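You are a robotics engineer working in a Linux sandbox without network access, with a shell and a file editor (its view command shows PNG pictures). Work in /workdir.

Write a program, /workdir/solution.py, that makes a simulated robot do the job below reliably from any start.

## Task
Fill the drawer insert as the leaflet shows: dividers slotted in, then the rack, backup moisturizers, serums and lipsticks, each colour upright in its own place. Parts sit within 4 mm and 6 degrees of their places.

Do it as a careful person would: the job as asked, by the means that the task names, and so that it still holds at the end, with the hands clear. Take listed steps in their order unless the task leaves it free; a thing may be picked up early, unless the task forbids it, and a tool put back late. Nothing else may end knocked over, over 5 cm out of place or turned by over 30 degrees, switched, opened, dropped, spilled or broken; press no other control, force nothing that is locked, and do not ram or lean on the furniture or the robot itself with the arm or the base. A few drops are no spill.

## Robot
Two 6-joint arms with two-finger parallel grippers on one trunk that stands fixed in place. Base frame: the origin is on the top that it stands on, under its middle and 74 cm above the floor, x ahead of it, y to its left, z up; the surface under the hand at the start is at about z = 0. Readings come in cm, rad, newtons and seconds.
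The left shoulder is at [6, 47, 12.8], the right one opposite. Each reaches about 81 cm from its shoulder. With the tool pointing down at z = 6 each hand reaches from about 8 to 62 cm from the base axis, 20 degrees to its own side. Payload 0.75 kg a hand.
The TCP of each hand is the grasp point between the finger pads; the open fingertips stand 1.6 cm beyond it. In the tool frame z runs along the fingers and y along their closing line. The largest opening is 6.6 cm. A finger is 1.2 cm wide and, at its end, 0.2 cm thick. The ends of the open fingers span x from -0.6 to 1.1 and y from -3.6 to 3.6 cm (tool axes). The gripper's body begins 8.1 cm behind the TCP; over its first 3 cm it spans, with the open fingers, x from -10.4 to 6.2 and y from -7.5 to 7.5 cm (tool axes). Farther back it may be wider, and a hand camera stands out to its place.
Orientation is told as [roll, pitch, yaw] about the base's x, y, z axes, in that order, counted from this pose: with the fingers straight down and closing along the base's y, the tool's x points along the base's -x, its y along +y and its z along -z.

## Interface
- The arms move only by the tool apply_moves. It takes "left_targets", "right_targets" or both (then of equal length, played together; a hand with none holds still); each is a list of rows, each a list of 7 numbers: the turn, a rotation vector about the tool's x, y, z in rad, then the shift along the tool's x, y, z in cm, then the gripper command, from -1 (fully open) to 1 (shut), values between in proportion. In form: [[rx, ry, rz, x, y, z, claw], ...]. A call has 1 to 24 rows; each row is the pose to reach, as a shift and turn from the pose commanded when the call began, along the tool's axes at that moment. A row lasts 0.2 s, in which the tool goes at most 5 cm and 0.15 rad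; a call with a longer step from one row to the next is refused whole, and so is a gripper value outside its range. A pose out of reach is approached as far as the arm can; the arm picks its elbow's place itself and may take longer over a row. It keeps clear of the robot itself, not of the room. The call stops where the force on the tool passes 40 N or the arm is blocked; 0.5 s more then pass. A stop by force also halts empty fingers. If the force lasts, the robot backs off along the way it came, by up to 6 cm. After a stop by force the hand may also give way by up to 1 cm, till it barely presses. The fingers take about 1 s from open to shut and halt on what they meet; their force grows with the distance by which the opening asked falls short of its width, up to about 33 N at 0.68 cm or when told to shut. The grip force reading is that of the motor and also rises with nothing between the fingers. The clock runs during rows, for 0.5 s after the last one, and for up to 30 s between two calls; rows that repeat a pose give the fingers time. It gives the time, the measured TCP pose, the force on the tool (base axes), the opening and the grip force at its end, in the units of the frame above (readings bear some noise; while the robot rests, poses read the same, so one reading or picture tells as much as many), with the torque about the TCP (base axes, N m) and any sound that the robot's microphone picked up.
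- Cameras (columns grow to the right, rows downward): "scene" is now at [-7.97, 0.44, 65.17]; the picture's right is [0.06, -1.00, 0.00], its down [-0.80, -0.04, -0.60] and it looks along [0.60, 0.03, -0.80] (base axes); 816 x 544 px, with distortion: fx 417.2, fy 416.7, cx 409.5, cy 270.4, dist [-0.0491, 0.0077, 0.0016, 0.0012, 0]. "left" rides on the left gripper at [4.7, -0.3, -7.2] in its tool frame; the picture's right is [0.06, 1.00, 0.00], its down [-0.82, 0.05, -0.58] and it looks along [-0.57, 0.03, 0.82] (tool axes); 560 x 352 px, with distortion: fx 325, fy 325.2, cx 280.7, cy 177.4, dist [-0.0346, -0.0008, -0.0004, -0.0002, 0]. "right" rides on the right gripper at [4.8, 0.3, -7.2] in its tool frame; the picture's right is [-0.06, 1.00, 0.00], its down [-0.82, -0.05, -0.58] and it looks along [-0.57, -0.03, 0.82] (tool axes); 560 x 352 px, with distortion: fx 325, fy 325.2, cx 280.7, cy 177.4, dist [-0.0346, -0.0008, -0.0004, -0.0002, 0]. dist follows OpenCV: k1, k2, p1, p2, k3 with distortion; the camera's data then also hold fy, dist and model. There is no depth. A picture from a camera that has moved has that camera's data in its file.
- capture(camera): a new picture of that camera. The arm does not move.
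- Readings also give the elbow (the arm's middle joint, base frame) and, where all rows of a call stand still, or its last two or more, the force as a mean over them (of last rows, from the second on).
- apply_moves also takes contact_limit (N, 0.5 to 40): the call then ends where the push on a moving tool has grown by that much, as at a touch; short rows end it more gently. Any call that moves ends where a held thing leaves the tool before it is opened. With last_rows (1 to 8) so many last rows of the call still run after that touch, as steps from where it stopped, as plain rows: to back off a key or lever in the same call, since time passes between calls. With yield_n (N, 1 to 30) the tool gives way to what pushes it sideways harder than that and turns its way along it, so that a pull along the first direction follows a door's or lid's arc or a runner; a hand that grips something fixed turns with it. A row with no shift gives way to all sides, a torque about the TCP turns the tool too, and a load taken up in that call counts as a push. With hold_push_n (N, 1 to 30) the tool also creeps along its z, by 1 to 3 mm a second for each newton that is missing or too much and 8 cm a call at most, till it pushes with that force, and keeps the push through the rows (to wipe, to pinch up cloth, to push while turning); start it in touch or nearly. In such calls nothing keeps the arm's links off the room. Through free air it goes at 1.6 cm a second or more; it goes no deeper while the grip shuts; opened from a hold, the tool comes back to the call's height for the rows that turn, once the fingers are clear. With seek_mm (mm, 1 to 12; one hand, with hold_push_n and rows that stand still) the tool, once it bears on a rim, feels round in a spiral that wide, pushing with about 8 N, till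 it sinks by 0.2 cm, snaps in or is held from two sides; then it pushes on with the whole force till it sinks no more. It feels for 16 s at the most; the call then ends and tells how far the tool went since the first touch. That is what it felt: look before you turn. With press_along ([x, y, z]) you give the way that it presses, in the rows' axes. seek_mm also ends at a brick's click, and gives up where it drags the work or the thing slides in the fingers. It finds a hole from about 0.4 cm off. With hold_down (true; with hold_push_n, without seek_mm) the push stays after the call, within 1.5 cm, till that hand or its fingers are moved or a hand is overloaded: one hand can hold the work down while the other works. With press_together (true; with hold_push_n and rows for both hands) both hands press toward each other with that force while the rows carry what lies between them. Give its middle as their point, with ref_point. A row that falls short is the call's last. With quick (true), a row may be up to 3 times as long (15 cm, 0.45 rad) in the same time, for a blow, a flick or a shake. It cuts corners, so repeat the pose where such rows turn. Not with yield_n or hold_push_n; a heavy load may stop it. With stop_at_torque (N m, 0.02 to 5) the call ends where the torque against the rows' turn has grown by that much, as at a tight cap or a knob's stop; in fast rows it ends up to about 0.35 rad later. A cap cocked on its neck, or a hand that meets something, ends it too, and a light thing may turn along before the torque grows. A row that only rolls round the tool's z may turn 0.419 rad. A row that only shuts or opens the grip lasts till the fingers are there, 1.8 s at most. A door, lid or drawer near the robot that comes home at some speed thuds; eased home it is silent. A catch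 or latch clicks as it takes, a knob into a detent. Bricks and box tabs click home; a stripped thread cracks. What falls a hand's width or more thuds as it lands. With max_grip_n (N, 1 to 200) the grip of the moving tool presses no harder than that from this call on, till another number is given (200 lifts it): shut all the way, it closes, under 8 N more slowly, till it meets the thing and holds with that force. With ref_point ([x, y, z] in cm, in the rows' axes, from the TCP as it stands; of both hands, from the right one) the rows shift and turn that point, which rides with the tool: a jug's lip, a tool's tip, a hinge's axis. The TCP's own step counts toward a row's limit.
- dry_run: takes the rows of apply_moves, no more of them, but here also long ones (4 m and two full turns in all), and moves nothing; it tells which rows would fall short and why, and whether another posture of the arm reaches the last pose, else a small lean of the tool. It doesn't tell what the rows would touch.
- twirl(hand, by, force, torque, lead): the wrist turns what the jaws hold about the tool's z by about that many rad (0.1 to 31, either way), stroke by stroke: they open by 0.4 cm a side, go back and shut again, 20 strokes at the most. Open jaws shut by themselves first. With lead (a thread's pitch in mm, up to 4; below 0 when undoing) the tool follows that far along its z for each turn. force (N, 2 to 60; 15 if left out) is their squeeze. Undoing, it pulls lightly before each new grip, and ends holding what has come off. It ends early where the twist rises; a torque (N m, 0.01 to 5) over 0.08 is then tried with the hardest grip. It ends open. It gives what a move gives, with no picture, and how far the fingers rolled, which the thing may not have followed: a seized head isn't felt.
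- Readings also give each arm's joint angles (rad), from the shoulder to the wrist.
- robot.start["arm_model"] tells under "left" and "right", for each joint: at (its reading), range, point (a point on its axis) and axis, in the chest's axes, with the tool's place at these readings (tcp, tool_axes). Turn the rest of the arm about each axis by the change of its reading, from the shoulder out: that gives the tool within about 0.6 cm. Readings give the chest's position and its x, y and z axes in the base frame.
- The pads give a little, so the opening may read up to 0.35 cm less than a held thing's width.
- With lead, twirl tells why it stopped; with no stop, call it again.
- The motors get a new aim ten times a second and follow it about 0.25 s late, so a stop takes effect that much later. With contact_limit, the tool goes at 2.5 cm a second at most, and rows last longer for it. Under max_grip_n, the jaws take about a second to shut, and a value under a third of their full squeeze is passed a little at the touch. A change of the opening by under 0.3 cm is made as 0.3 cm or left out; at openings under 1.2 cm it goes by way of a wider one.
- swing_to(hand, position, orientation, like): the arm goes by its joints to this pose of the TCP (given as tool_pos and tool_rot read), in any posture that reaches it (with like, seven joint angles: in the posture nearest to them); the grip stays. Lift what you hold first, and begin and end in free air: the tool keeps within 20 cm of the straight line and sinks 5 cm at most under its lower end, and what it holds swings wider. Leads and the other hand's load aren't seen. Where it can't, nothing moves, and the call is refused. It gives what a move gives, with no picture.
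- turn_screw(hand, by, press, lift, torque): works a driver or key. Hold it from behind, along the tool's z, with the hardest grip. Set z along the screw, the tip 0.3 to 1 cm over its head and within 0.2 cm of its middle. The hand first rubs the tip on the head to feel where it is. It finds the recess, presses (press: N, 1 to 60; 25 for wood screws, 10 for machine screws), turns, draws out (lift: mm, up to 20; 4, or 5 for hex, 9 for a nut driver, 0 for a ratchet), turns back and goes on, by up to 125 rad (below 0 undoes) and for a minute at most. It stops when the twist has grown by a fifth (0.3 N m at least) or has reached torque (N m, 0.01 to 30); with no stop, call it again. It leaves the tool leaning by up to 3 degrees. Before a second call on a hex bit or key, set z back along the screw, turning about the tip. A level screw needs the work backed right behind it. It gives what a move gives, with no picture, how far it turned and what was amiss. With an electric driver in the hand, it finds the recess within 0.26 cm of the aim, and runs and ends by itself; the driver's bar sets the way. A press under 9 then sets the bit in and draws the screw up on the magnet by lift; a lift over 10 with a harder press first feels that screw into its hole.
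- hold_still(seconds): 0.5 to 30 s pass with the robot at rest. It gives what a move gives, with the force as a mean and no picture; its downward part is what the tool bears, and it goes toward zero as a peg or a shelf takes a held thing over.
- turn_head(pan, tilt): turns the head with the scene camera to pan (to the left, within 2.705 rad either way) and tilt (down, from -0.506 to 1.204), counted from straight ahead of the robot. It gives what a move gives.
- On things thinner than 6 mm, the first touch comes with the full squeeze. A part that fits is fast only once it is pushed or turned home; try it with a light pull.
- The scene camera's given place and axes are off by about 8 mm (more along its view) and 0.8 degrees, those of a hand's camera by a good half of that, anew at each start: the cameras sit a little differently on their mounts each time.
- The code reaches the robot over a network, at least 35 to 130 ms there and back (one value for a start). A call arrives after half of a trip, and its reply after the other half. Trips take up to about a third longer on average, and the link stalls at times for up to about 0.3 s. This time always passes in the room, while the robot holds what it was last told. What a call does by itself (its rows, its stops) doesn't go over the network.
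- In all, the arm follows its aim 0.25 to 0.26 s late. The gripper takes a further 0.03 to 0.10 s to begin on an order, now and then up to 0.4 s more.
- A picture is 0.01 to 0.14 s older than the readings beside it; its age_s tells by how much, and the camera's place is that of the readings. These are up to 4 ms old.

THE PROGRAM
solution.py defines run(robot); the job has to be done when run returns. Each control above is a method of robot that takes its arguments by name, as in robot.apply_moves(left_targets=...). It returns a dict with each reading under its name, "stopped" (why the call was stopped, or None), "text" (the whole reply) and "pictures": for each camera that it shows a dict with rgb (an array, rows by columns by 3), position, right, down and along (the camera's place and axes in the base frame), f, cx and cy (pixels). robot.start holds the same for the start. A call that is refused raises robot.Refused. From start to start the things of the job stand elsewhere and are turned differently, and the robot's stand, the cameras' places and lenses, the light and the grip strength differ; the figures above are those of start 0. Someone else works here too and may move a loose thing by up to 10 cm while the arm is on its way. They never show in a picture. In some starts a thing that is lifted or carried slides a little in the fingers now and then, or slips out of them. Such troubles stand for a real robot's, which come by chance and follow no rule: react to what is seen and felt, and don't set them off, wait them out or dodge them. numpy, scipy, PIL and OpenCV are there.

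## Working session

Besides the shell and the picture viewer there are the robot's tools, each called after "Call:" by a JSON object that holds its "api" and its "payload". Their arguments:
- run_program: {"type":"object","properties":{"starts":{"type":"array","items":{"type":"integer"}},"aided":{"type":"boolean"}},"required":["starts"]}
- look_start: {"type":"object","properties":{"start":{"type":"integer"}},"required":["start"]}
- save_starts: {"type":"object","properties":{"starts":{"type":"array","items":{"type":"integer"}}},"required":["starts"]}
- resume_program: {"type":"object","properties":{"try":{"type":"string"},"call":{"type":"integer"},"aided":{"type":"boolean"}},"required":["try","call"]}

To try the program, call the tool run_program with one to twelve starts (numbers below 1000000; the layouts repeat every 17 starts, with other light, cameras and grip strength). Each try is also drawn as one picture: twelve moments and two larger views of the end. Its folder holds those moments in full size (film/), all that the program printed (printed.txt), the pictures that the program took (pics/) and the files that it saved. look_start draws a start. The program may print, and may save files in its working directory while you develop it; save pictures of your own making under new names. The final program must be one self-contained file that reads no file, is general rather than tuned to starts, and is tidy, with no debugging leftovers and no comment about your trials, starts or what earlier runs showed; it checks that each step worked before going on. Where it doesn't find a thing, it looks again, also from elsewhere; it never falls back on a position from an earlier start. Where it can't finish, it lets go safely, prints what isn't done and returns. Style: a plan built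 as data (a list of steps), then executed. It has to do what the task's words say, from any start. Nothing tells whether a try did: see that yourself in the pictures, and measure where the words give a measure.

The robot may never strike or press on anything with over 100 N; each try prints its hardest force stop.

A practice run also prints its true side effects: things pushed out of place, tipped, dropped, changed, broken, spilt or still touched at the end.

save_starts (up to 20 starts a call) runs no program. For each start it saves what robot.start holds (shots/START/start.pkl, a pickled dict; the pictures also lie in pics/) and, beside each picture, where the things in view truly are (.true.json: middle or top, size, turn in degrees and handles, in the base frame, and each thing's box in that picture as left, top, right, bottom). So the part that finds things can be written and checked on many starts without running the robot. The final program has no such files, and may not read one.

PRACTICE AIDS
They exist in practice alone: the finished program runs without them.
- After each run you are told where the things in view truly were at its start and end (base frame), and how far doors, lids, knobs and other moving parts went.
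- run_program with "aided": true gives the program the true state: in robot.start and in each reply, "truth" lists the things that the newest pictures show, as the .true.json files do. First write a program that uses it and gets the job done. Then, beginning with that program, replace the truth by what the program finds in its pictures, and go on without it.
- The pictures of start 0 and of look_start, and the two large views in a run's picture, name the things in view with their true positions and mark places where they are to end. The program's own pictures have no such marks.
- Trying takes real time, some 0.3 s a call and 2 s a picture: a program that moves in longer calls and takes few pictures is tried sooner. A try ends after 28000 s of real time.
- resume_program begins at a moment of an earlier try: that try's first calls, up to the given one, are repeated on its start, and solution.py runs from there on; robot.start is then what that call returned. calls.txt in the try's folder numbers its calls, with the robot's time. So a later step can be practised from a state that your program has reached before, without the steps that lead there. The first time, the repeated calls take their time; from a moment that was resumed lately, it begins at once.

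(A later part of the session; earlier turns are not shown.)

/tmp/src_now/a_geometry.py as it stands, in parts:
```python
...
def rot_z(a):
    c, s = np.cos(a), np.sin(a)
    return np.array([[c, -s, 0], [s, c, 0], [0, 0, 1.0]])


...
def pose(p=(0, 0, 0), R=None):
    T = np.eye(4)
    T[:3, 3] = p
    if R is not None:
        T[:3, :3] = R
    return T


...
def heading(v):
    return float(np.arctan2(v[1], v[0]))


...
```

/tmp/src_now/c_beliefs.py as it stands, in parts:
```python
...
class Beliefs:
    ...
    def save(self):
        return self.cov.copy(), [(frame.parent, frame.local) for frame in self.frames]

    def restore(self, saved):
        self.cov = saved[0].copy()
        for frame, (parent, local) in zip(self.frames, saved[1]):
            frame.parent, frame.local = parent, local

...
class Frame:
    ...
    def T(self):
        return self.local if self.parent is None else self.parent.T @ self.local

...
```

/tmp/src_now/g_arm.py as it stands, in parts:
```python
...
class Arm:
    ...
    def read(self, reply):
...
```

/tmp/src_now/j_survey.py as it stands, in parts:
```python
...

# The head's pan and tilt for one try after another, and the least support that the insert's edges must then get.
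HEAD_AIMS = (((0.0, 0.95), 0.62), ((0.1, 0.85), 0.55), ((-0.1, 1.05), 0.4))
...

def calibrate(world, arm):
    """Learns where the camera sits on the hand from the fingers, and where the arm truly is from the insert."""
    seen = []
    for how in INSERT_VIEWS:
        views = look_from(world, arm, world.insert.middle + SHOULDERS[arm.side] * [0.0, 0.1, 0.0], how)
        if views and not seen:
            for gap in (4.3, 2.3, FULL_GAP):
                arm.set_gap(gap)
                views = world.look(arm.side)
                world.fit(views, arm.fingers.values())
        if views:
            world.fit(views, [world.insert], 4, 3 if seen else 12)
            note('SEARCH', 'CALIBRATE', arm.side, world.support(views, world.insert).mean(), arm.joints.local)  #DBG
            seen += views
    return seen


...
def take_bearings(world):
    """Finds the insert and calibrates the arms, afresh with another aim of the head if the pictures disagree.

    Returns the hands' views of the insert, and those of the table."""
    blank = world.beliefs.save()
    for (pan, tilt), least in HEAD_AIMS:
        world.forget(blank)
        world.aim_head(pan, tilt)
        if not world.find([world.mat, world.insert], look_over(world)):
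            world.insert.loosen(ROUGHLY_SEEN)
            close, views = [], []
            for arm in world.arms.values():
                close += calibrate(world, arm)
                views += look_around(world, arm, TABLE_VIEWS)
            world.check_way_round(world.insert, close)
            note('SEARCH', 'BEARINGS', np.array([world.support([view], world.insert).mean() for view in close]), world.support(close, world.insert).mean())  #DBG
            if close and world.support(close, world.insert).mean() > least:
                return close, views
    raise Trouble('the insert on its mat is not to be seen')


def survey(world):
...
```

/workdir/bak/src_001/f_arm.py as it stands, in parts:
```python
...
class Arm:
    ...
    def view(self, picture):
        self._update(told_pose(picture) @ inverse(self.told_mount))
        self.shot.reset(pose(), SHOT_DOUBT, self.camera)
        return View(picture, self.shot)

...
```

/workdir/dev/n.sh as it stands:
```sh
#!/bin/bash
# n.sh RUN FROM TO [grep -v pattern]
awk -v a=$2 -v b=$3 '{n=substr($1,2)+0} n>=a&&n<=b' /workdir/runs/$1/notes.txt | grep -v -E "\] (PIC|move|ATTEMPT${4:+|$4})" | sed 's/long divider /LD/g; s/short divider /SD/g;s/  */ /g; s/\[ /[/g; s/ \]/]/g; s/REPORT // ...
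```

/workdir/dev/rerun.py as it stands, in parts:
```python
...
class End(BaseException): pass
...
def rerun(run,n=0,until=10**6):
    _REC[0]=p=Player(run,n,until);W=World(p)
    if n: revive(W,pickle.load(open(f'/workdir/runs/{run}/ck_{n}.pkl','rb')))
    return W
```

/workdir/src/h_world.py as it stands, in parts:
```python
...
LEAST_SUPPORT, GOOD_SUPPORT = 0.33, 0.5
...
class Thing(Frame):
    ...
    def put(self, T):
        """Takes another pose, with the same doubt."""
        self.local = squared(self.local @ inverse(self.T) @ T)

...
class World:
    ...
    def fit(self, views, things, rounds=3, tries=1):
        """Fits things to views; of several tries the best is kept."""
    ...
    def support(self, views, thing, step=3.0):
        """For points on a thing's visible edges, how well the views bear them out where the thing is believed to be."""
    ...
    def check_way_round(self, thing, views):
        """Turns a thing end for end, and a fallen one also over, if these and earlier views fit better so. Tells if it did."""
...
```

```bash
cd /workdir; cat src/l_a_watching.py src/l_b_skills.py src/i_motion.py
```

```text
# ----------------------------------------------------------------------------
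# Watching the work
# ----------------------------------------------------------------------------

STIRRED = spread((0.12, 0.12, 0.02), (0.002, 0.002, 0.008))
SLID = spread((0.06, 0.01, 0.06), (0.004, 0.015, 0.002))
SLIPPED = spread((0.4, 0.02, 0.6), (0.01, 0.12, 0.005))
WATCH_POSTS = list(product((27.0, 34.0), (0.5, 0.8, 1.1), (-1.2, -0.8, -0.4, 0.0, 0.4)))


def corners(thing):
    """The corners of a thing's underside, or two points of its axis if it is round."""
    if not KINDS[thing.kind].turns:
        return np.array([0 * UP, 0.5 * thing.shape.high[2] * UP])
    return np.array(list(product(*zip(thing.shape.low[:2], thing.shape.high[:2]), [0.0])))


class Lookout:
    """Judges from where the other hand best sees a held thing against the base that it goes into."""

    def __init__(self, world, worker, tool, base):
        self.world, self.worker, self.watcher = world, worker, world.other(worker)
        self.held, self.base = Placed(worker.load.shape, tool @ worker.load.local), Placed(base.shape, base.T)
        self.scene = [Placed(t.shape, t.T) for t in world.known([worker.load])] + [self.held] + worker.parts(worker.solve(tool))
        self.known = np.linalg.inv(spread(0.3, 0.03)) + self._information(worker.side, tool @ worker.camera.local, self.scene)

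    def _information(self, camera, T, scene):
        view, parts = View(self.world.robot.start['pictures'][camera], Placed(None, T)), []
        for placed in (self.held, self.base):
            J = Edges(view, placed, scene, 8.0).slopes()[0] @ lever(placed.T[:3, 3] - self.held.T[:3, 3])
            parts.append(J.T @ J * 30 / (30 + len(J)) + 1e-4 * np.eye(6))
        return parts[0] @ np.linalg.solve(sum(parts), parts[1])

    def doubt(self, q):
        """How uncertain the thing's corners are with the watcher at these joints."""
        scene, camera = self.scene + self.watcher.parts(q), self.watcher.tool_at(q) @ self.watcher.camera.local
        cov = np.linalg.inv(self.known + self._information(self.watcher.side, camera, scene)
                            + self._information('scene', self.world.head.T, scene))
        levers = [lever(self.held.T[:3, :3] @ corner)[:3] for corner in corners(self.worker.load)]
        return np.sqrt(max(np.trace(L @ cov @ L.T) for L in levers))

    def take_post(self, corridor, enough):
        """Moves the watcher to a better post, clear of the worker's corridor, unless it sees well enough."""
        world, watcher, now = self.world, self.watcher, self.doubt(self.watcher.q)
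        note('POST', 'now', now, enough)  #DBG
        if now < enough:
            return
        target, taken = apply(self.held.T, self.held.shape.middle), Sweep(self.worker, corridor)
        posts = [q for distance, tilt, turn in WATCH_POSTS
                 for q in islice(viewpoints(world, watcher, target, distance, tilt, turn * watcher.sign), 1)]
        posts = sorted(((self.doubt(q), q) for q in posts if taken.distance(watcher, [q]) > ARM_GAP), key=lambda post: post[0])
        note('POST', np.array([p[0] for p in posts]))  #DBG
        for doubt, q in posts[:4]:
            if doubt < 0.85 * now:
                path = route(world, watcher, q)
                if Sweep(self.worker, [self.worker.q]).distance(watcher, path) > ARM_GAP:
                    return watcher.follow(path)
# ----------------------------------------------------------------------------
# Picking up and setting down
# ----------------------------------------------------------------------------

HOVER, BRINK = 5.0, 2.4
SWINGS = ((0.0, -0.25, 0.25), (-0.5, 0.5, -0.75, 0.75, -1.0, 1.0))


def stray(points, T, goal):
    """How far points of a thing are from where they are at the goal: across at most, and each in height."""
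    miss = apply(T, points) - apply(goal, points)
    return np.linalg.norm(miss[:, :2], axis=1).max(), miss[:, 2]


def settle(arm, tool, points, bound, learns=(0.8, 0.5, 0.4, 0.3, 0.3)):
    """Brings the tool to a pose, again and again until these points of it are within a bound. Tells if it had to move."""
    for count, learn in enumerate(learns):
        across, heights = stray(points, arm.tool.T, tool)
        note('SETTLE', across, np.abs(heights).max(), (1000 * arm.sag).round())  #DBG
        if across < bound * (1 + 0.1 * count) and np.abs(heights).max() < 0.15 + bound:
            break
        arm.approach(tool, learn)
    return count > 0


def check_before_grasp(world, arm, thing, doubt):
    """Raises Trouble unless the thing, and all else, is about where it is believed to be."""
    views, axis = world.look(arm.side, 'scene'), thing.T[:3, 2]
    guesses = [(thing.T, doubt), (thing.T, spread((0.5, 0.5, 0.1), min(0.1, 0.5 / thing.shape.radius)))]
    world.weigh(views, thing, nearby(world, thing), guesses)
    world.judge(views, thing, 1.2 * LEAST_SUPPORT)
    report(world, 'hover', thing)  #DBG
    world.review(views[1:])
    if thing.doubted or world.in_doubt():
        raise Trouble('not in sight where it was: ' + ', '.join(t.name for t in world.known() if t.doubted))
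    if angle_between(thing.T[:3, 2], axis) > 0.2:
        raise Trouble(f'the {thing.name} leans another way than it seemed')


def grips(arm):
    """Whether the fingers are as far apart as the thing is wide."""
    return max(0.15, arm.grip.width - 0.45) < arm.gap < arm.grip.width + 0.15


def close_in(world, arm, thing, grasp):
    """Takes the open hand to a thing that is right before it, and shuts it."""
    tips = TIP[None, :3, 3]
    arm.set_gap(arm.grip.opening)
    settle(arm, withdrawn(thing.T @ grasp, BRINK), tips, 0.15)
    check_before_grasp(world, arm, thing, 0.1 * STIRRED)
    settle(arm, withdrawn(thing.T @ grasp, BRINK), tips, 0.2)
    arm.follow(arm.line(thing.T @ grasp, 0.6))
    note('REACHED', offset(arm.tool.T, thing.T @ grasp))  #DBG
    arm.set_gap(0.0)
    note('GRIPPED', thing.name, arm.gap, offset(arm.tool.T, thing.T @ grasp))  #DBG
    if not grips(arm):
        thing.doubted = True
        arm.set_gap(arm.grip.opening)
        arm.lift(LIFT)
        raise Trouble(f'the fingers missed the {thing.name}')


def pick(world, move, thing):
    arm, tool = move.arm, move.start @ move.grasp
    arm.grip, q = move.grip, arm.solve(tool)
    thing.put(move.start)
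    rise = max(HOVER, TALLEST - apply(tool, TIP[:3, 3])[2])
    try:
        travel(world, arm, raised(arm, q, rise), descent(arm, q))
        check_before_grasp(world, arm, thing, STIRRED)
        if Planner(world, thing).crowding(thing.T @ move.grasp) == np.inf:
            raise Trouble(f'there is no room to grasp the {thing.name} so')
        close_in(world, arm, thing, move.grasp)
    except OutOfReach:
        world.barred.append((arm, tool))
        raise
    take_hold(world, arm, thing, move.grasp)
    arm.lift(LIFT)
    watch_load(world, arm, world.look(arm.side, 'scene'), SLID)
    report(world, 'lifted', thing)  #DBG


def take_hold(world, arm, thing, grasp):
    """The fingers have drawn the thing into their middle and turned it square to them."""
    thing.attach(arm.tool)
    arm.load = thing
    spot, closing = apply(inverse(thing.local), TIP[:3, 3]), grasp[:3, 1]
    spot -= closing * (closing @ (spot - thing.shape.middle))
    thing.loosen(spread((0.04, 0.3, 0.04), (0.05, 0.01, 0.05)))
    square = offset(pose(R=grasp[:3, :3].T), thing.local)
    J = np.zeros((3, len(world.beliefs.cov)))
    J[:, thing.slot] = lever(thing.local[:3, :3] @ spot)[[1, 3, 5]]
    world.beliefs.observe(J, np.array([-apply(thing.local, spot)[1], square[3], square[5]]), np.diag([0.04, 0.012, 0.008]) ** 2)


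def slips(thing, swings):
    """Guesses of how a held thing may have slid down, and swung about the line between the fingers."""
    tool = thing.parent.T
    pivot = apply(tool, TIP[:3, 3])
    return [(pose(pivot - fall * UP, rot_exp(swing * tool[:3, 1])) @ shifted(thing.T, -pivot), 0.5 * SLIPPED)
            for fall, swing in product((0.4, 1.2), swings)]


def watch_load(world, arm, views, doubt):
    """Sees how a thing sits in the fingers by now. Raises Trouble if it is gone."""
    thing, others = arm.load, nearby(world, arm.load)
    if not grips(arm):
        raise Trouble(f'the {thing.name} is no longer in the fingers')
    world.weigh(views, thing, others, [(thing.T, doubt), (thing.T, SLIPPED)])
    for swings in SWINGS:
        supports = {view.camera: world.support([view], thing) for view in views if view.camera in world.arms}
        means = {side: each.mean() for side, each in supports.items() if len(each) >= PLAIN_SIGHT}
        if min(means.values(), default=1.0) < 1.2 * LEAST_SUPPORT and means.get(world.other(arm).side, 0.0) < GOOD_SUPPORT:
            note('SLIPS', swings)  #DBG
            world.weigh(views, thing, others, [(thing.T, doubt)] + slips(thing, swings))


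# Heights over the entry: where a thing is lined up, and how far it is pressed to find the mouth.
POISE, PRESS = 0.5, -0.7
# The aims of one try after another, along the thing and across it, counted towards the arm's shoulder.
SEARCH = np.array([(0.0, 0.0), (0.0, 0.04), (0.0, 0.12), (0.0, -0.1), (0.12, 0.04), (-0.12, 0.04)])
# How well a thing is lined up, how widely it is wriggled on its way in, and how far it keeps off its groove's end at first.
Fitting = namedtuple('Fitting', 'bound wriggle shy', defaults=(0.0, 0.0))
FITTINGS = {'long divider': Fitting(0.08, 0.1), 'short divider': Fitting(0.07, 0.15, 0.2), 'rack': Fitting(0.08, 0.1),
            'lipstick': Fitting(0.1, 0.08), 'jar': Fitting(0.12), 'serum': Fitting(0.12)}
# For one push to the seat after another: the aim along the thing, the share of the wriggle, and the height that will do.
PUSHES = ((0.06, 0.6, 0.35), (-0.08, 1.0, 0.55), (0.16, 1.0, 0.8))


class Placing:
    """Sets the thing that an arm holds into a place."""

    def __init__(self, world, arm, place):
        self.world, self.arm, self.place, self.thing = world, arm, place, arm.load
        self.grip, self.fitting = arm.grip, FITTINGS[self.thing.kind] if place.entry else Fitting(0.4)

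    def tool(self, height, aside=(0.0, 0.0)):
        """The tool's pose with the thing so high over the entry."""
        return self.place.at(self.place.entry + height) @ pose((*aside, 0.0)) @ inverse(self.thing.local)

    def views(self):
        return self.world.look(self.arm.side, self.world.other(self.arm).side, 'scene')

    def look(self, doubt, touched=False):
        """Returns how high the thing's corners are above their seat."""
        world, thing, base = self.world, self.thing, self.place.base
        if touched and self.place.entry:
            base.loosen(STIRRED)
        views = self.views()
        watch_load(world, self.arm, views, doubt)
        report(world, 'down' if touched else 'above', thing, base, self.place.seat)  #DBG
        if KINDS[thing.kind].turns == 1 and base is world.insert and world.check_way_round(thing, views[1:]):
            raise Trouble(f'the {thing.name} is the wrong way round')
        if self.place.entry and world.support(views, base).mean() < 0.8 * LEAST_SUPPORT:
            base.doubted = True
            raise Trouble(f'the {base.name} is not where it was')
        return stray(corners(thing), thing.T, self.place.at(0.0))[1]

    def check_room(self):
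        """Raises Trouble if the thing sits so in the fingers that the hand can't set it in."""
        tools = [self.tool(POISE), self.tool(self.grip.drop - self.place.entry)]
        if not (all(reachable(self.world, self.arm, self.arm.solve(T), 0.02) for T in tools)
                and Obstacles(self.world).clearance(apply(tools[1], hand_skin(self.arm.gap))) > 0.08):
            raise Trouble(f'the {self.thing.name} has shifted too far in the fingers')

    def slide(self, tool, wriggle):
        self.arm.follow(self.arm.wriggle(tool, wriggle) if wriggle else self.arm.line(tool, 0.4))
        note('DOWN', offset(self.arm.tool.T, tool), self.arm.force)  #DBG
        return self.look(9 * SLID, True)

    def line_up(self, aside):
        self.check_room()
        points = apply(self.thing.local, corners(self.thing))
        if settle(self.arm, self.tool(POISE, aside), points, self.fitting.bound) and self.place.entry:
            self.look(0.3 * SLID)
            settle(self.arm, self.tool(POISE, aside), points, self.fitting.bound, (0.3,) * 5)

    def enter(self, aside):
        """One try at getting it in. Tells whether it is down on its seat, or in a holder's shallow slot."""
        entry, drop, (_, wriggle, shy) = self.place.entry, self.grip.drop, self.fitting
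        self.line_up(aside - (shy, 0.0))
        if entry:
            heights = self.slide(self.tool(max(PRESS, drop - entry), aside - (shy, 0.0)), wriggle)
            if self.place.base.kind in HOLDERS:
                return heights.mean() < max(entry - 0.2, drop + 0.25)
            if heights.max() > entry - 0.35:
                return False
        for along, share, enough in PUSHES:
            if shy and entry:
                self.arm.follow(self.arm.line(self.tool(PRESS - 0.2, (along, 0.0)), 0.2))
            if self.slide(self.tool(drop - entry - 0.05), share * wriggle).max() < drop + enough:
                return True
        return False

    def carry(self):
        arm, above = self.arm, self.arm.solve(self.tool(1.6))
        corridor = [raised(arm, above, 3.0), above, arm.solve(self.tool(-self.place.entry))]
        travel(self.world, arm, above, corridor)
        if self.place.entry:
            Lookout(self.world, arm, self.tool(0.0), self.place.base).take_post(corridor, 0.5 * self.fitting.bound)
        self.look(SLID)

    def let_go(self):
        world, arm, thing = self.world, self.arm, self.thing
        arm.set_gap(self.grip.opening)
        arm.load = None
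        thing.attach(self.place.base)
        arm.lift(LIFT + 1.0)
        arm.set_gap(FULL_GAP)
        seated = pose(np.r_[thing.T[:2, 3], self.place.at(0.0)[2, 3]], self.place.at(0.0)[:3, :3])
        guesses = [(seated, spread((0.15, 0.15, 0.08), 0.01)), (thing.T, spread(0.3, min(0.08, 0.3 / thing.shape.radius)))]
        thing.doubted = world.weigh(self.views(), thing, nearby(world, thing), guesses) < LEAST_SUPPORT
        report(world, 'left', thing, self.place.base, self.place.seat)  #DBG
        if thing.doubted:
            raise Trouble(f'the {thing.name} did not stay as it was put')

    def run(self):
        try:
            self.carry()
        except OutOfReach:
            self.world.barred.append((self.arm, self.tool(-self.place.entry)))
            raise
        towards = np.sign(apply(inverse(self.place.at(0.0)), SHOULDERS[self.arm.side])[:2])
        for aside in SEARCH * towards:
            if self.enter(aside):
                return self.let_go()
            note('AGAIN')  #DBG
            self.check_room()
            self.arm.follow(self.arm.line(self.tool(1.2), 0.8))
            self.look(4 * SLID, True)
        raise Trouble(f'the {self.thing.name} does not go in')


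def pass_over(world, giver):
    """Passes a thing that is held by its top and bottom to the other hand, which takes it from above its top."""
    thing, taker = giver.load, world.other(giver)
    cost, T, grasp = Meetings(world, thing).best(giver, inverse(thing.local))
    note('MEETING', cost, T is not None and (T[:3], grasp[:3]))  #DBG
    if cost == np.inf:
        raise Trouble(f'the {thing.name} can not be passed to the other hand')
    travel(world, giver, giver.solve(T @ inverse(thing.local)))
    travel(world, taker, taker.solve(withdrawn(thing.T @ grasp, STANDOFF)))
    taker.follow(taker.line(withdrawn(thing.T @ grasp, HOVER), 1.5))
    watch_load(world, giver, world.look(*world.arms, 'scene'), 4 * SLID)
    taker.grip = GRIPS[thing.kind]
    close_in(world, taker, thing, grasp)
    giver.set_gap(giver.grip.opening)
    giver.load = None
    take_hold(world, taker, thing, grasp)
    giver.lift(STANDOFF)
    giver.set_gap(FULL_GAP)
    watch_load(world, taker, world.look(*world.arms, 'scene'), 4 * SLID)
    report(world, 'passed', thing)  #DBG


def transfer(world, thing, move):
    pick(world, move, thing)
    if move.place:
        Placing(world, move.arm, move.place).run()
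    else:
        pass_over(world, move.arm)


SHOVE, SHOVE_START = 2.6, 2.0


def shove_insert(world, thing):
    """Draws the insert away from a thing, with the fingers against the inside of the opposite wall."""
    insert, planner = world.insert, Planner(world, thing)
    beside = apply(inverse(insert.T), thing.middle)[:2]
    axis = int(np.argmax(np.abs(beside) - OUTER))
    way, along = -np.sign(beside[axis]) * np.eye(3)[axis], np.eye(3)[1 - axis]
    push = unit(insert.T[:3, :3] @ way * [1, 1, 0])
    choices = []
    for arm, aside, lean in product(world.arms.values(), (0.0, 3.0, -3.0), LEANS):
        spot = apply(insert.T, way * (INNER[axis] - SHOVE_START) + aside * along + (FLOOR + 1.2) * UP)
        tool = outward(arm, spot, lean) @ pose(-TIP[:3, 3])
        end = shifted(tool, (SHOVE_START + SHOVE - 0.7) * push)
        choices.append((abs(aside) + planner.strain(arm, tool) + planner.strain(arm, end) + planner.crowding(tool), arm, tool, end))
    cost, arm, tool, end = min(choices, key=lambda choice: choice[0])
    if cost == np.inf:
        raise Trouble('neither hand can move the insert')
    travel(world, arm, raised(arm, arm.solve(tool), HOVER), [arm.solve(tool), arm.solve(end)])
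    arm.set_gap(0.0)
    arm.follow(arm.line(tool, 0.6))
    insert.doubted = True
    arm.follow(arm.line(end, 0.3))
    arm.follow(arm.line(shifted(end, -push), 0.5))
    insert.put(pose(np.r_[(insert.T[:3, 3] + SHOVE * push)[:2], MAT_HEIGHT], rot_z(heading(insert.T[:3, 0]))))
    insert.loosen(spread((0.4, 0.4, 0.05), (0.003, 0.003, 0.03)))
# ----------------------------------------------------------------------------
# Getting about without touching anything
# ----------------------------------------------------------------------------

TALLEST = 11.0
ARM_GAP = 3.5
WRIST_REACH = 59.3
ELBOW_ROOM = 5.0


class Obstacles:
    """Distances from points to the things that stand around. Where one is missing, it may be anywhere."""

    def __init__(self, world, without=()):
        points = world.skins(without)
        self.world, self.wall, self.tree, self.top = world, world.wall, cKDTree(points), points[:, 2].max()
        self.fixed = cKDTree(np.concatenate([apply(T, shape.skin(1.0)) for shape, T in world.fixtures()]))

    def clearance(self, points, most=2.5):
        near = points[points[:, 2] < self.top + most]
        return min(self.tree.query(near, distance_upper_bound=most)[0].min(initial=most), self.fixture_clearance(points, most + 0.3) - 0.3)

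    def fixture_clearance(self, points, most):
        to_wall = self.wall + 0.3 - points[:, 1].max()
        return float(min(most, to_wall, self.fixed.query(points, distance_upper_bound=most)[0].min()))

    def headroom(self, points):
        """How far the points are above the ground, or above all that may stand there unseen."""
        if self.world.unexplored:
            return float(points[:, 2].min() - TALLEST)
        low = points[points[:, 2] < points[:, 2].min() + 2.0]
        return float(np.min(low[:, 2] - self.world.ground(low[:, :2])))


def elbow_excess(world, arm, q):
    """By how much the upper arm leans back too far towards the wall."""
    room = world.wall - ELBOW_ROOM - SHOULDERS[arm.side][1]
    return max(0.0, -np.arcsin(min(1.0, room / (UPPER_ARM[2] * max(-np.sin(q[0]), 0.01)))) - q[1])


def off_wall(world, arm, q):
    return q + elbow_excess(world, arm, q) * np.array([0, 1, -1, 0, 0, 0])


def reachable(world, arm, q, margin=0.03):
    return leeway(q) > margin and q[2] < 2.8 and not elbow_excess(world, arm, q)


def raised(arm, q, rise):
    """The joints for the tool that much higher; it gives way towards the shoulder where the reach ends."""
    T = shifted(arm.tool_at(q), rise * UP)
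    w = T[:3, 3] - WRIST * T[:3, 2] - SHOULDERS[arm.side]
    reach = max(WRIST_REACH, norm(w - rise * UP))
    excess = max(0.0, np.hypot(w[0], w[1]) - np.sqrt(max(reach ** 2 - w[2] ** 2, 1.0)))
    return np.clip(arm.solve(shifted(T, -excess * unit(w * [1, 1, 0]))), JOINT_LOW, JOINT_HIGH)


def descent(arm, q):
    """The last of the way down to these joints."""
    return [raised(arm, q, 4.5), raised(arm, q, 2.5), q + RUN_UP, q + RUN_UP / 2, q]


def moving_points(arm, q, whole=False):
    """Points on the arm and on what it holds."""
    points = [arm.skin(q, whole=whole)]
    if arm.load is not None:
        points.append(apply(arm.tool_at(q) @ arm.load.local, arm.load.shape.skin(0.6)))
    return np.concatenate(points)


class Sweep:
    """The room that an arm takes up at some joint readings."""

    def __init__(self, arm, qs):
        self.tree = cKDTree(np.concatenate([moving_points(arm, q, whole=True)[::2] for q in qs]))

    def distance(self, arm, qs):
        """How near the other arm comes to it along a path."""
        return min(self.tree.query(moving_points(arm, q, whole=True)[::3], distance_upper_bound=8.0)[0].min() for q in qs)


def crossings(world, arm, start, end):
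    """Paths between two sets of joints. A load goes in a straight line if it can, so that it stays over the mat."""
    swept = [off_wall(world, arm, q) for q in arm.sweep(end, start)]
    if arm.load is not None:
        first, last = (arm.tool_at(q)[:3, 3] for q in (start, end))
        straight = np.array([start] + [arm.solve(pose(first + share * (last - first), arm.tool_at(q)[:3, :3]))
                                       for share, q in zip(eased(len(swept)), swept)])
        smooth = np.abs(np.diff(straight, axis=0)).max() < 0.25 and straight[1:-1, 2].max() < max(start[2], end[2], 2.2)
        if smooth and all(reachable(world, arm, q) for q in straight[1:-1]):
            yield list(straight)
    yield [start] + swept


def route(world, arm, goal):
    """The lowest clear path to these joints: straight up, across, and straight down.

    A divider goes high over everything, since it easily swings in the fingers. The hand may keep as near to the wall as it is."""
    obstacles = Obstacles(world)
    obstacles.wall = max(world.wall, moving_points(arm, arm.q)[:, 1].max() + 2.2)

    def room(q):
        points = moving_points(arm, q)
        return min(obstacles.clearance(points), obstacles.headroom(points))

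    def climb(q, level):
        rise = level - moving_points(arm, q)[:, 2].min()
        return [q] + [off_wall(world, arm, raised(arm, q, rise * t)) for t in eased(int(rise / 3.0 + 2.0)) if rise > 0.5]

    low = arm.load is not None and not arm.load.kind.endswith('divider')
    for level in (0.0, 5.0, 7.5) * low + (TALLEST, 13.5, 16.0, 20.0, 25.0, 31.0):
        up, down = climb(arm.q, level), climb(goal, level)
        for across in crossings(world, arm, up[-1], down[-1]):
            probes = [(a + b) / 2 for a, b in zip(across, across[1:])] + across
            if all(room(q) > 1.8 for q in probes) and all(room(q) > min(room(way[0]) - 0.2, 1.0) for way in (up, down) for q in way):
                note('ROUTE', arm.side, level, arm.load is not None and np.ptp([norm(arm.tool_at(q)[:2, 3] - arm.tool_at(across[0])[:2, 3]) + norm(arm.tool_at(q)[:2, 3] - arm.tool_at(across[-1])[:2, 3]) for q in across]))  #DBG
                return up[1:] + (across if len(up) > 1 else across[1:]) + (down[::-1] if len(down) > 1 else [])
    raise OutOfReach(f'no clear way for the {arm.side} arm')


def travel(world, arm, goal, ahead=()):
    """Takes an arm to these joints. The other one first makes way for that, and for the joints that lie ahead."""
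    path = route(world, arm, goal)
    other = world.other(arm)
    if Sweep(other, [other.q]).distance(arm, path + list(ahead)) < ARM_GAP:
        rest(world, other)
    if Sweep(other, [other.q]).distance(arm, path + list(ahead)) < 0.5 * ARM_GAP:
        raise OutOfReach('the arms are in the way of each other')
    if not arm.can_follow(path + list(ahead)):
        raise OutOfReach(f'the {arm.side} arm has no room to get there')
    arm.sag = 0.5 * arm.sag
    arm.follow(path)


def outward(arm, p, lean=0.0, turn=0.0):
    """A tool pose that faces away from the shoulder, with the fingers leaning outward."""
    return pose(p, rot_z(heading(p - SHOULDERS[arm.side]) + turn) @ rot_y(-lean) @ TOOL_DOWN)


def rest_joints(arm):
    return backward(arm.side, outward(arm, SHOULDERS[arm.side] * [1.0, 0.9, 0.0] + [17.0, 0.0, 28.0]))


def rest(world, arm):
    if norm(arm.q - rest_joints(arm)) > 0.2:
        arm.follow(route(world, arm, rest_joints(arm)))


def viewpoints(world, arm, target, distance, tilt, turn):
    """Joints at which the hand's camera looks at a point, about so far tilted from straight down."""
    obstacles, target = Obstacles(world), np.asarray(target, float)
    for more, share in product((0.0, 0.15, 0.3), (1.0, 0.6)):
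        R = outward(arm, target, tilt + more - angle_between(arm.camera.local[:3, 2], UP), turn * share)[:3, :3]
        camera = pose(R=R) @ arm.camera.local
        for reach in distance * np.array([1.0, 1.1, 0.9, 1.2, 1.35]):
            q = arm.solve(pose(target - reach * camera[:3, 2] - camera[:3, 3], R))
            if reachable(world, arm, q, 0.05):
                points = arm.skin(q)
                if obstacles.headroom(points) > 2.0 and obstacles.clearance(points, 4.0) >= 4.0:
                    yield q
```

```bash
cd /workdir; sh dev/n.sh 036_start365 0 112 "DRY|ROUTE|POST|SETTLE" | head -80; grep -h "BEARINGS" runs/036*/notes.txt runs/029*/notes.txt
```

```text
[6] SEARCH mat [35.415 4.702] .718
[6] SEARCH insert True [40.867 6.29 2.516] tilt 1 sup .67 [320.]
[15] SEARCH CALIBRATE left .542 [. -.005 -.002 .008 .02 -.]
[18] SEARCH CALIBRATE left .489 [.008 -.007 -.002 .038 .032 .037]
[21] SEARCH CALIBRATE left .273 [.006 -.005 -.001 .04 .042 .025]
[40] SEARCH CALIBRATE right .65 [-.002 .012 .005 .007 -.028 -.049]
[43] SEARCH CALIBRATE right .719 [-.008 .011 .006 .014 -.015 -.063]
[46] SEARCH CALIBRATE right .752 [-.01 .006 .006 .017 -. -.07]
[56] SEARCH WAY insert [1771.5 2241.2] .0
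[56] SEARCH BEARINGS [.528 .571 .312 .763 .801 .8] .637
[56] SEARCH LEVEL [.318 -.018 .018] [.231 .004 .006]
[57] SEARCH mat [35.564 4.909] .672
[57] SEARCH rack True [31.783 -40.59 2.346] tilt 3 sup .89 [341. 219. 209.]
[57] SEARCH long holder True [24.001 5.89 2.281] tilt 0 sup .64 [429.]
[57] SEARCH short holder True [44.167 -17.405 2.302] tilt 0 sup .71 [277.]
[57] SEARCH LD1 True [25.678 5.809 2.303] tilt 0 sup .71 [250. 247. 193. 184.]
[57] SEARCH LD2 True [22.218 5.865 2.281] tilt 0 sup .65 [208. 165.]
[57] SEARCH SD1 True [44.22 -20.878 2.269] tilt 0 sup .75 [92. 87. 86. 63. 14. -10. -19.]
[57] SEARCH SD2 True [44.009 -13.948 2.336] tilt 0 sup .67 [87. 63. 27. -13. -20. -26.]
[57] SEARCH SD3 True [43.966 -17.446 2.303] tilt 0 sup .71 [74. 73. -3. -11. -14.]
[57] SEARCH white jar True [44.556 30.337 3.376] tilt 0 sup .45 [70. 49. 44. 40. 4. -1. -4. -8. -8. -8.]
[57] SEARCH blue jar True [46.378 37.211 3.375] tilt 0 sup .41 [41. 29. 23. 20. . . . . -10.]
[57] SEARCH pink jar True [37.783 37.578 3.374] tilt 0 sup .42 [45. 33. 32. 28. -7. -9.]
[57] SEARCH green jar True [42.131 48.515 2.807] tilt 8 sup .70 [73. 45. 37. 34.]
[57] SEARCH brown serum False [. . 4.535] tilt 0 sup .38 [15. . . -7.]
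[57] SEARCH black serum True [35.049 26.412 5.444] tilt 0 sup .44 [38. 17. 12. 8. 6. 4. -1. -3. -5. -7. -9. -9. -10. -11.]
[57] SEARCH yellow serum False [. . 4.535] tilt 0 sup .40 [11. 11. 8. . . . . -2. -10. -14.]
[57] SEARCH teal serum False [. . 4.535] tilt 0 sup .41 [21. -1. -9.]
[57] SEARCH red lipstick True [14.765 5.648 1.573] tilt 90 sup .69 [52. 36. 32.]
[57] SEARCH pink lipstick True [37.329 -22.855 4.618] tilt 0 sup .79 [49.]
[57] SEARCH orange lipstick False [. . 3.715] tilt 0 sup .55 [35. . . . . -9.]
[57] SEARCH purple lipstick True [33.499 -27.329 4.614] tilt 0 sup .79 [82.]
[57] SEARCH black lipstick True [28.535 -18.379 4.621] tilt 0 sup .75 [94. -1. -4.]
[57] SEARCH WAY SD1 [181.8 197.5] .0
[57] SEARCH WAY SD2 [713.6 654.6] .0
[57] SEARCH WAY SD3 [369.6 337.4] .0
[57] CHECKPOINT survey cpu 91.802
[63] WATCH white jar .74(92)/.83(78) all .70 moved 7.965
[63] WATCH white jar .75(95)/.86(79) all .71 moved 6.152
[69] WATCH blue jar .69(89)/.53(79) all .50 moved 5.244
[69] WATCH blue jar .72(94)/.54(78) all .51 moved 5.226
[75] WATCH pink jar .76(90)/.74(79) all .75 moved 5.276
[75] WATCH pink jar .73(90)/.76(78) all .74 moved 2.615
[81] WATCH black serum .68(92)/.69(87) all .51 moved 6.972
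[81] WATCH black serum .67(93)/.66(86) all .46 moved 6.296
[83] SEARCH brown serum True [27.498 37.788 5.472] tilt 0 sup .62 [60. 3. -4. -8.]
[83] SEARCH yellow serum True [24.778 49.004 5.42] tilt 2 sup .79 [25. 21. 11.]
[83] SEARCH teal serum True [12.601 16.807 4.529] tilt 0 sup .55 [15. 7. 6.]
[83] SEARCH orange lipstick True [25.443 -13.331 4.608] tilt 0 sup .83 [24.]
[90] WATCH brown serum .57(91)/.55(86)/.69(38) all .58 moved 4.482
[90] WATCH brown serum .56(90)/.54(86)/.71(40) all .58 moved 4.444
[94] WATCH yellow serum .36(86)/.74(35) all .47 moved 2.81
[94] WATCH yellow serum .59(91)/.80(39) all .66 moved 4.235
[101] WATCH teal serum .54(95)/.52(87)/.50(45) all .71 moved 7.451
[101] WATCH teal serum .51(94)/.54(86)/.49(45) all .71 moved 6.972
[108] WATCH orange lipstick .73(47)/.88(54)/.82(20) all .85 moved 2.173
[108] WATCH orange lipstick .73(46)/.88(54)/.82(20) all .85 moved 1.987
[108] CHECKPOINT LDcpu 102.676
[108] MOVE LD1 4.619 ('left', array([-.66, . , 2.45]), array([42.796, 5.423, 1.723]))
[108] MOVE LD2 4.613 ('left', array([-.66, . , 2.45]), array([42.796, 5.423, 1.723]))
[112] WATCH LD2 .56(242)/.66(67) all .49 moved 7.113
[112] WATCH LD2 .78(282)/.84(105) all .66 moved 11.562
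[112] hover LD2
[112] ASTRAY brown serum .32 50
[112] ASTRAY yellow serum .324 23
[112] TROUBLE not in sight where it was: brown serum, yellow serum
[112] CHECKPOINT LDcpu 104.615
[56] SEARCH BEARINGS [0.68  0.857 0.801 0.716 0.821 0.692] 0.767
[56] SEARCH BEARINGS [0.712 0.803 0.809 0.771 0.815 0.733] 0.777
[56] SEARCH BEARINGS [0.75  0.819 0.803 0.836 0.801 0.803] 0.805
[56] SEARCH BEARINGS [0.528 0.571 0.312 0.763 0.801 0.8  ] 0.637
[56] SEARCH BEARINGS [0.621 0.768 0.786 0.734 0.807 0.632] 0.732
[56] SEARCH BEARINGS [0.706 0.815 0.774 0.731 0.813 0.69 ] 0.761
[56] SEARCH BEARINGS [0.543 0.743 0.683 0.623 0.691 0.629] 0.659
[56] SEARCH BEARINGS [0.683 0.775 0.684 0.76  0.763 0.695] 0.731
[56] SEARCH BEARINGS [0.705 0.833 0.791 0.792 0.817 0.742] 0.784
[53] SEARCH BEARINGS [0.682 0.744 0.664 0.744 0.717 0.761] 0.721
[56] SEARCH BEARINGS [0.779 0.827 0.798 0.771 0.784 0.809] 0.795
[56] SEARCH BEARINGS [0.709 0.803 0.752 0.685 0.786 0.632] 0.733
[56] SEARCH BEARINGS [0.69  0.829 0.785 0.799 0.774 0.791] 0.782
[56] SEARCH BEARINGS [0.688 0.806 0.717 0.689 0.809 0.726] 0.744
[56] SEARCH BEARINGS [0.667 0.792 0.731 0.788 0.78  0.778] 0.757
[53] SEARCH BEARINGS [0.725 0.765 0.675 0.738 0.773 0.809] 0.749
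[56] SEARCH BEARINGS [0.713 0.799 0.78  0.791 0.776 0.762] 0.772
[56] SEARCH BEARINGS [0.678 0.822 0.699 0.843 0.728 0.805] 0.765
```

```bash
cd /workdir; python3 - <<'E'
import glob,re
n=0
for f in sorted(glob.glob('runs/*/notes.txt')):
    t=open(f).read()
    w=re.findall(r'WAY insert \[\s*([-\d.]+)\s+([-\d.]+)\s*\]',t);b=re.findall(r'BEARINGS \[([^\]]*)\] ([\d.]+)',t)
    if not b: continue
    n+=1;v=[float(x) for x in b[0][0].split()]
    l,r=sum(v[:3])/3,sum(v[3:])/max(1,len(v[3:]))
    if float(w[0][1])>float(w[0][0]) or min(l,r)<0.7 or len(b)>1: print(f,w,b,round(l,2),round(r,2))
print(n)
E
grep "ATTEMPT insert" runs/036_start365/notes.txt; cat src/c_beliefs.py | sed -n 1,98p
```

```text
runs/016_start62/notes.txt [('2750.', '1915.2'), ('937.6', '630.'), ('856.9', '534.8')] [('0.684 0.631 0.719 0.583 0.594 0.657', '0.64')] 0.68 0.61
runs/016_start66/notes.txt [('3658.5', '2742.5')] [('0.647 0.747 0.685 0.74  0.725 0.758', '0.719')] 0.69 0.74
runs/022_start0/notes.txt [('3602.7', '2605.8')] [('0.651 0.673 0.749 0.688 0.812 0.678', '0.711')] 0.69 0.73
runs/022_start2/notes.txt [('2894.4', '1935.4')] [('0.538 0.776 0.505 0.685 0.663 0.776', '0.665')] 0.61 0.71
runs/022_start4/notes.txt [('3572.4', '2664.6')] [('0.655 0.783 0.617 0.741 0.754 0.768', '0.722')] 0.69 0.75
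runs/023_start100/notes.txt [('3367.4', '2424.7'), ('657.5', '371.4')] [('0.618 0.729 0.577 0.843 0.691 0.763', '0.702')] 0.64 0.77
runs/023_start75/notes.txt [('3359.6', '2386.8')] [('0.657 0.788 0.601 0.747 0.772 0.785', '0.731')] 0.68 0.77
runs/023_start79/notes.txt [('2840.9', '1885.7'), ('791.', '508.2')] [('0.648 0.628 0.752 0.625 0.641 0.683', '0.66')] 0.68 0.65
runs/026_start112/notes.txt [('3756.', '2717.1')] [('0.733 0.773 0.764 0.602 0.779 0.715', '0.73')] 0.76 0.7
runs/029_start141/notes.txt [('2769.8', '1818.8')] [('0.543 0.743 0.683 0.623 0.691 0.629', '0.659')] 0.66 0.65
runs/029_start202/notes.txt [('3415.6', '2569.4')] [('0.682 0.744 0.664 0.744 0.717 0.761', '0.721')] 0.7 0.74
runs/036_start365/notes.txt [('1771.5', '2241.2')] [('0.528 0.571 0.312 0.763 0.801 0.8  ', '0.637')] 0.47 0.79
68
[6] ATTEMPT insert [39.831  4.955  2.787] [40.459  5.84   2.785] 1.0 -3.141 0.668 294 1.45 353.285
[6] ATTEMPT insert [44.355  5.717  2.787] [43.18   2.991  2.834] 1.0 -1.577 0.345 262 1.212 205.068
[6] ATTEMPT insert [45.32   5.252  2.787] [43.304  2.576  2.851] 1.0 1.57 0.352 260 1.203 205.521
[6] ATTEMPT insert [40.429  5.84   2.785] [40.597  5.838  2.783] 1.0 -0.004 0.651 353 1.329 348.645
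[6] ATTEMPT insert [40.459  5.84   2.785] [40.867  6.29   2.516] 1.0 -3.125 0.671 261 1.436 340.051
# ----------------------------------------------------------------------------
# Uncertain frames: arms, cameras and things share one covariance
# ----------------------------------------------------------------------------


class Beliefs:
    def __init__(self):
        self.frames, self.cov = [], np.zeros((0, 0))

    def enrol(self, frame):
        self.frames.append(frame)
        self.cov = np.pad(self.cov, (0, 6))
        return slice(len(self.cov) - 6, len(self.cov))

    def correct(self, change):
        for frame in self.frames:
            if change[frame.slot].any():
                frame.correct(change[frame.slot])

    def observe(self, J, miss, noise):
        """Takes in that J times the change of the states is miss, give or take noise (a covariance)."""
        gain = self.cov @ J.T @ np.linalg.inv(J @ self.cov @ J.T + noise)
        self.cov = self.cov - gain @ J @ self.cov
        self.cov = (self.cov + self.cov.T) / 2
        self.correct(gain @ miss)

    def save(self):
        return self.cov.copy(), [(frame.parent, frame.local) for frame in self.frames]

    def restore(self, saved):
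        self.cov = saved[0].copy()
        for frame, (parent, local) in zip(self.frames, saved[1]):
            frame.parent, frame.local = parent, local

    def doubt(self, frame, base=None):
        """The covariance of a frame's pose, in the base axes, as seen from another frame."""
        J = frame.jacobian()
        if base is not None:
            J = J - lever(frame.T[:3, 3] - base.T[:3, 3]) @ base.jacobian()
        return J @ self.cov @ J.T


class Frame:
    """A pose relative to a parent frame. Its state is a nudge in the parent's axes."""

    def __init__(self, beliefs, parent=None, local=None, doubt=None, shape=None):
        self.beliefs, self.parent, self.shape = beliefs, parent, shape
        self.local = pose() if local is None else local
        self.slot = beliefs.enrol(self)
        if doubt is not None:
            self.loosen(doubt)

    @property
    def T(self):
        return self.local if self.parent is None else self.parent.T @ self.local

    def correct(self, change):
        self.local = nudged(self.local, change)

    def _inherited(self, parent):
        if parent is None:
            return np.zeros((6, len(self.beliefs.cov))), np.eye(6)
        T = parent.T
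        return lever(self.T[:3, 3] - T[:3, 3]) @ parent.jacobian(), np.kron(np.eye(2), T[:3, :3])

    def jacobian(self):
        """How the frame is nudged in the base axes by the states of all frames."""
        J, axes = self._inherited(self.parent)
        J[:, self.slot] += axes
        return J

    def loosen(self, doubt):
        self.beliefs.cov[self.slot, self.slot] += doubt

    def fade(self, kept, doubt):
        """Keeps only a share of what is known, and draws the rest anew from doubt."""
        cov = self.beliefs.cov
        cov[self.slot] *= kept
        cov[:, self.slot] *= kept
        self.loosen((1 - kept ** 2) * doubt)

    def reset(self, local, doubt, parent=None):
        self.parent, self.local = parent, local
        self.fade(0.0, doubt)

    def unpin(self, guess, doubt):
        """Takes back a guess of the place on the table. It came from the cameras, so it says nothing about them."""
        self.beliefs.observe(self.jacobian()[:2], (guess - self.T)[:2, 3], -1.03 * doubt[:2, :2])

    def attach(self, parent):
        """From now on the frame rides with this parent, or rests if there is none."""
        inherited, axes = self._inherited(parent)
        change = np.eye(len(self.beliefs.cov))
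        change[self.slot] = axes.T @ (self.jacobian() - inherited)
        self.beliefs.cov = change @ self.beliefs.cov @ change.T
        self.local, self.parent = squared(self.T if parent is None else inverse(parent.T) @ self.T), parent
```

```bash
cd /workdir; export OMP_NUM_THREADS=1; python3 - <<'E'
p='src/j_survey.py';s=open(p).read()
s=s.replace('''def calibrate(world, arm):''','''def fit_first_view(world, views):
    """Fits the insert to a hand's first view of it, and afresh if that shows it to be the other way round."""
    before, insert = world.beliefs.save(), world.insert
    world.fit(views, [insert], 4, 12)
    if world.check_way_round(insert, views):
        world.beliefs.restore(before)
        insert.put(insert.T @ pose(R=rot_z(np.pi)))
        world.fit(views, [insert], 4, 12)


def calibrate(world, arm):''')
s=s.replace('''                world.fit(views, arm.fingers.values())
        if views:
            world.fit(views, [world.insert], 4, 3 if seen else 12)
            note('SEARCH', 'CALIBRATE', arm.side, world.support(views, world.insert).mean(), arm.joints.local)  #DBG
            seen += views
''','''                world.fit(views, arm.fingers.values())
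            fit_first_view(world, views)
        elif views:
            world.fit(views, [world.insert], 4, 3)
        note('SEARCH', 'CALIBRATE', arm.side, world.support(views, world.insert).mean(), arm.joints.local)  #DBG
        seen += views
''')
s=s.replace('''            if close and world.support(close, world.insert).mean() > least:
''','''            supports = [world.support([view for view in close if view.camera == side], world.insert) for side in world.arms]
            if min((each.mean() for each in supports if len(each)), default=0.0) > least:
''')
s=s.replace("and the least support that the insert's edges must then get.","and the least support that each hand must then see for the insert.")
open(p,'w').write(s)
E
cat > dev/t57.py <<'E'
exec(open('/workdir/dev/rerun.py').read())
def note(*a):
    if a[0]=='SEARCH' and (a[1] in('CALIBRATE','WAY','BEARINGS','LEVEL','insert') or a[2] is False): print(*a[1:])
def checkpoint(W,l): raise End('ck')
W=rerun(sys.argv[1])
try: survey(W)
except End as e: print(e,[t.name for t in W.things.values() if t.doubted or not t.found])
E
(python3 dev/t57.py 036_start365 > v/m1.txt 2>&1 & python3 dev/t57.py 036_start141 > v/m2.txt 2>&1; wait); cat v/m1.txt; echo; cat v/m2.txt
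```

```text
insert True [40.867  6.29   2.516] tilt 1 sup 0.67 [320.]
WAY insert [153.1  87.1] 0.0
CALIBRATE left 0.5424238033362201 [ 0.    -0.005 -0.002  0.008  0.02  -0.   ]
CALIBRATE left 0.488700741940573 [ 0.008 -0.007 -0.002  0.038  0.032  0.037]
CALIBRATE left 0.27265858316391633 [ 0.006 -0.005 -0.001  0.04   0.042  0.025]
WAY insert [474.3 656.8] 25.0
CALIBRATE right 0.7209597402787987 [-0.002  0.012  0.005  0.006 -0.029 -0.049]
CALIBRATE right 0.7909371268500772 [-0.008  0.011  0.006  0.013 -0.015 -0.063]
CALIBRATE right 0.8147552109307326 [-0.01   0.006  0.006  0.016 -0.    -0.071]
WAY insert [2250.5 1780.5] 25.0
BEARINGS [0.527 0.573 0.313 0.769 0.797 0.815] 0.6393776587121415
call 57 was capture ['camera'], now turn_head ['pan', 'tilt'] ['mat', 'insert', 'rack', 'long holder', 'short holder', 'long divider 1', 'long divider 2', 'short divider 1', 'short divider 2', 'short divider 3', 'white jar', 'blue jar', 'pink jar', 'green jar', 'brown serum', 'black serum', 'yellow serum', 'teal serum', 'red lipstick', 'pink lipstick', 'orange lipstick', 'purple lipstick', 'black lipstick']

insert True [41.411  4.977  2.415] tilt 1 sup 0.78 [309.]
WAY insert [482.  323.8] 0.0
CALIBRATE left 0.6807795301168618 [-0.001  0.004  0.002  0.06   0.001  0.053]
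CALIBRATE left 0.8543339989763032 [-0.003  0.003  0.002  0.049  0.01   0.044]
CALIBRATE left 0.8000307615309228 [-0.004  0.001  0.002  0.05   0.019  0.041]
WAY insert [550.1 346.2] 25.0
CALIBRATE right 0.7148017427039421 [ 0.007  0.002 -0.001 -0.022 -0.001 -0.059]
CALIBRATE right 0.823035180708282 [ 0.005  0.    -0.001 -0.021  0.002 -0.062]
CALIBRATE right 0.6915020465064858 [ 0.005 -0.001 -0.001 -0.025  0.003 -0.066]
WAY insert [4073.3 3030.5] 25.0
BEARINGS [0.68  0.857 0.801 0.716 0.821 0.692] 0.7674965296576437
LEVEL [0.163 0.004 0.002] [0.224 0.004 0.006]
WAY short divider 1 [587.4 560. ] 0.0
WAY short divider 2 [790.3 760.5] 0.0
WAY short divider 3 [ 979.3 1017.5] 0.0
ck []
```

```bash
cd /workdir; export OMP_NUM_THREADS=1; python3 - <<'E'
p='src/j_survey.py';s=open(p).read()
a=s.index('def fit_first_view');b=s.index('def calibrate')
s=s[:a]+'''def fit_either_way(world, views):
    """Fits the insert to close views both ways round, which the head can hardly tell apart, and keeps the better."""
    before, insert, results = world.beliefs.save(), world.insert, []
    for turn in (0.0, np.pi):
        world.beliefs.restore(before)
        insert.put(insert.T @ pose(R=rot_z(turn)))
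        world.fit(views, [insert], 4, 12)
        results.append((np.sum(world.support(views, insert) - LEAST_SUPPORT), world.beliefs.save()))
    note('SEARCH', 'WAY', 'either', [round(result[0]) for result in results])  #DBG
    world.beliefs.restore(max(results, key=lambda result: result[0])[1])


'''+s[b:]
s=s.replace('fit_first_view(','fit_either_way(')
open(p,'w').write(s)
E
(python3 dev/t57.py 036_start365 > v/m1.txt 2>&1 & python3 dev/t57.py 036_start141 > v/m2.txt 2>&1; wait); cat v/m1.txt; echo; cat v/m2.txt
cat > dev/t58.py <<'E'
exec(open('/workdir/dev/rerun.py').read())
L=[]
def note(*a):
    if a[0]=='SEARCH' and a[1] in('WAY','BEARINGS'): L.append(' '.join(map(str,a[2:4] if a[1]=='WAY' else a[2:3])))
for R in sys.argv[1:]:
    W=rerun(R);L.clear()
    try: take_bearings(W)
    except End as e: L.append(str(e))
    print(R,*L,round(heading(W.insert.T[:3,0]),2),flush=True)
E
```

```text
insert True [40.867  6.29   2.516] tilt 1 sup 0.67 [320.]
WAY either [131, 226]
CALIBRATE left 0.6256386815651419 [ 0.003  0.003  0.001  0.005  0.027 -0.002]
CALIBRATE left 0.8136796762139733 [ 0.004  0.002  0.002 -0.016  0.033  0.005]
CALIBRATE left 0.6411702012363598 [ 0.005  0.001  0.002 -0.019  0.033  0.008]
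WAY either [411, 353]
CALIBRATE right 0.7734010943432537 [ 0.001  0.002  0.001  0.013  0.024 -0.063]
CALIBRATE right 0.7788682604129203 [-0.003  0.002  0.002  0.021  0.029 -0.073]
CALIBRATE right 0.8260385490963392 [-0.005  0.002  0.002  0.024  0.029 -0.078]
WAY insert [3787.3 2802. ] 0.0
BEARINGS [0.652 0.81  0.64  0.766 0.782 0.826] 0.7528121826364234
LEVEL [ 0.203 -0.001 -0.005] [0.221 0.004 0.006]
WAY short divider 1 [378.6 403.3] 0.0
WAY short divider 2 [851.8 778.5] 0.0
WAY short divider 3 [580.2 543.3] 0.0
ck []

insert True [41.411  4.977  2.415] tilt 1 sup 0.78 [309.]
WAY either [244, 188]
CALIBRATE left 0.6807795301168618 [-0.001  0.004  0.002  0.06   0.001  0.053]
CALIBRATE left 0.8543339989762979 [-0.003  0.003  0.002  0.049  0.01   0.044]
CALIBRATE left 0.8000307615309237 [-0.004  0.001  0.002  0.05   0.019  0.041]
WAY either [279, 196]
CALIBRATE right 0.7186675397308402 [ 0.007  0.002 -0.001 -0.022 -0.    -0.059]
CALIBRATE right 0.8214357467276356 [ 0.006  0.    -0.001 -0.021  0.002 -0.062]
CALIBRATE right 0.6986962525609633 [ 0.005 -0.002 -0.001 -0.026  0.003 -0.065]
WAY insert [4086.1 3046.9] 0.0
BEARINGS [0.681 0.856 0.801 0.717 0.824 0.699] 0.7691620373319282
LEVEL [0.161 0.004 0.002] [0.224 0.004 0.006]
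WAY short divider 1 [587.8 561.1] 0.0
WAY short divider 2 [779.9 748.8] 0.0
WAY short divider 3 [ 981.6 1020.7] 0.0
ck []
```

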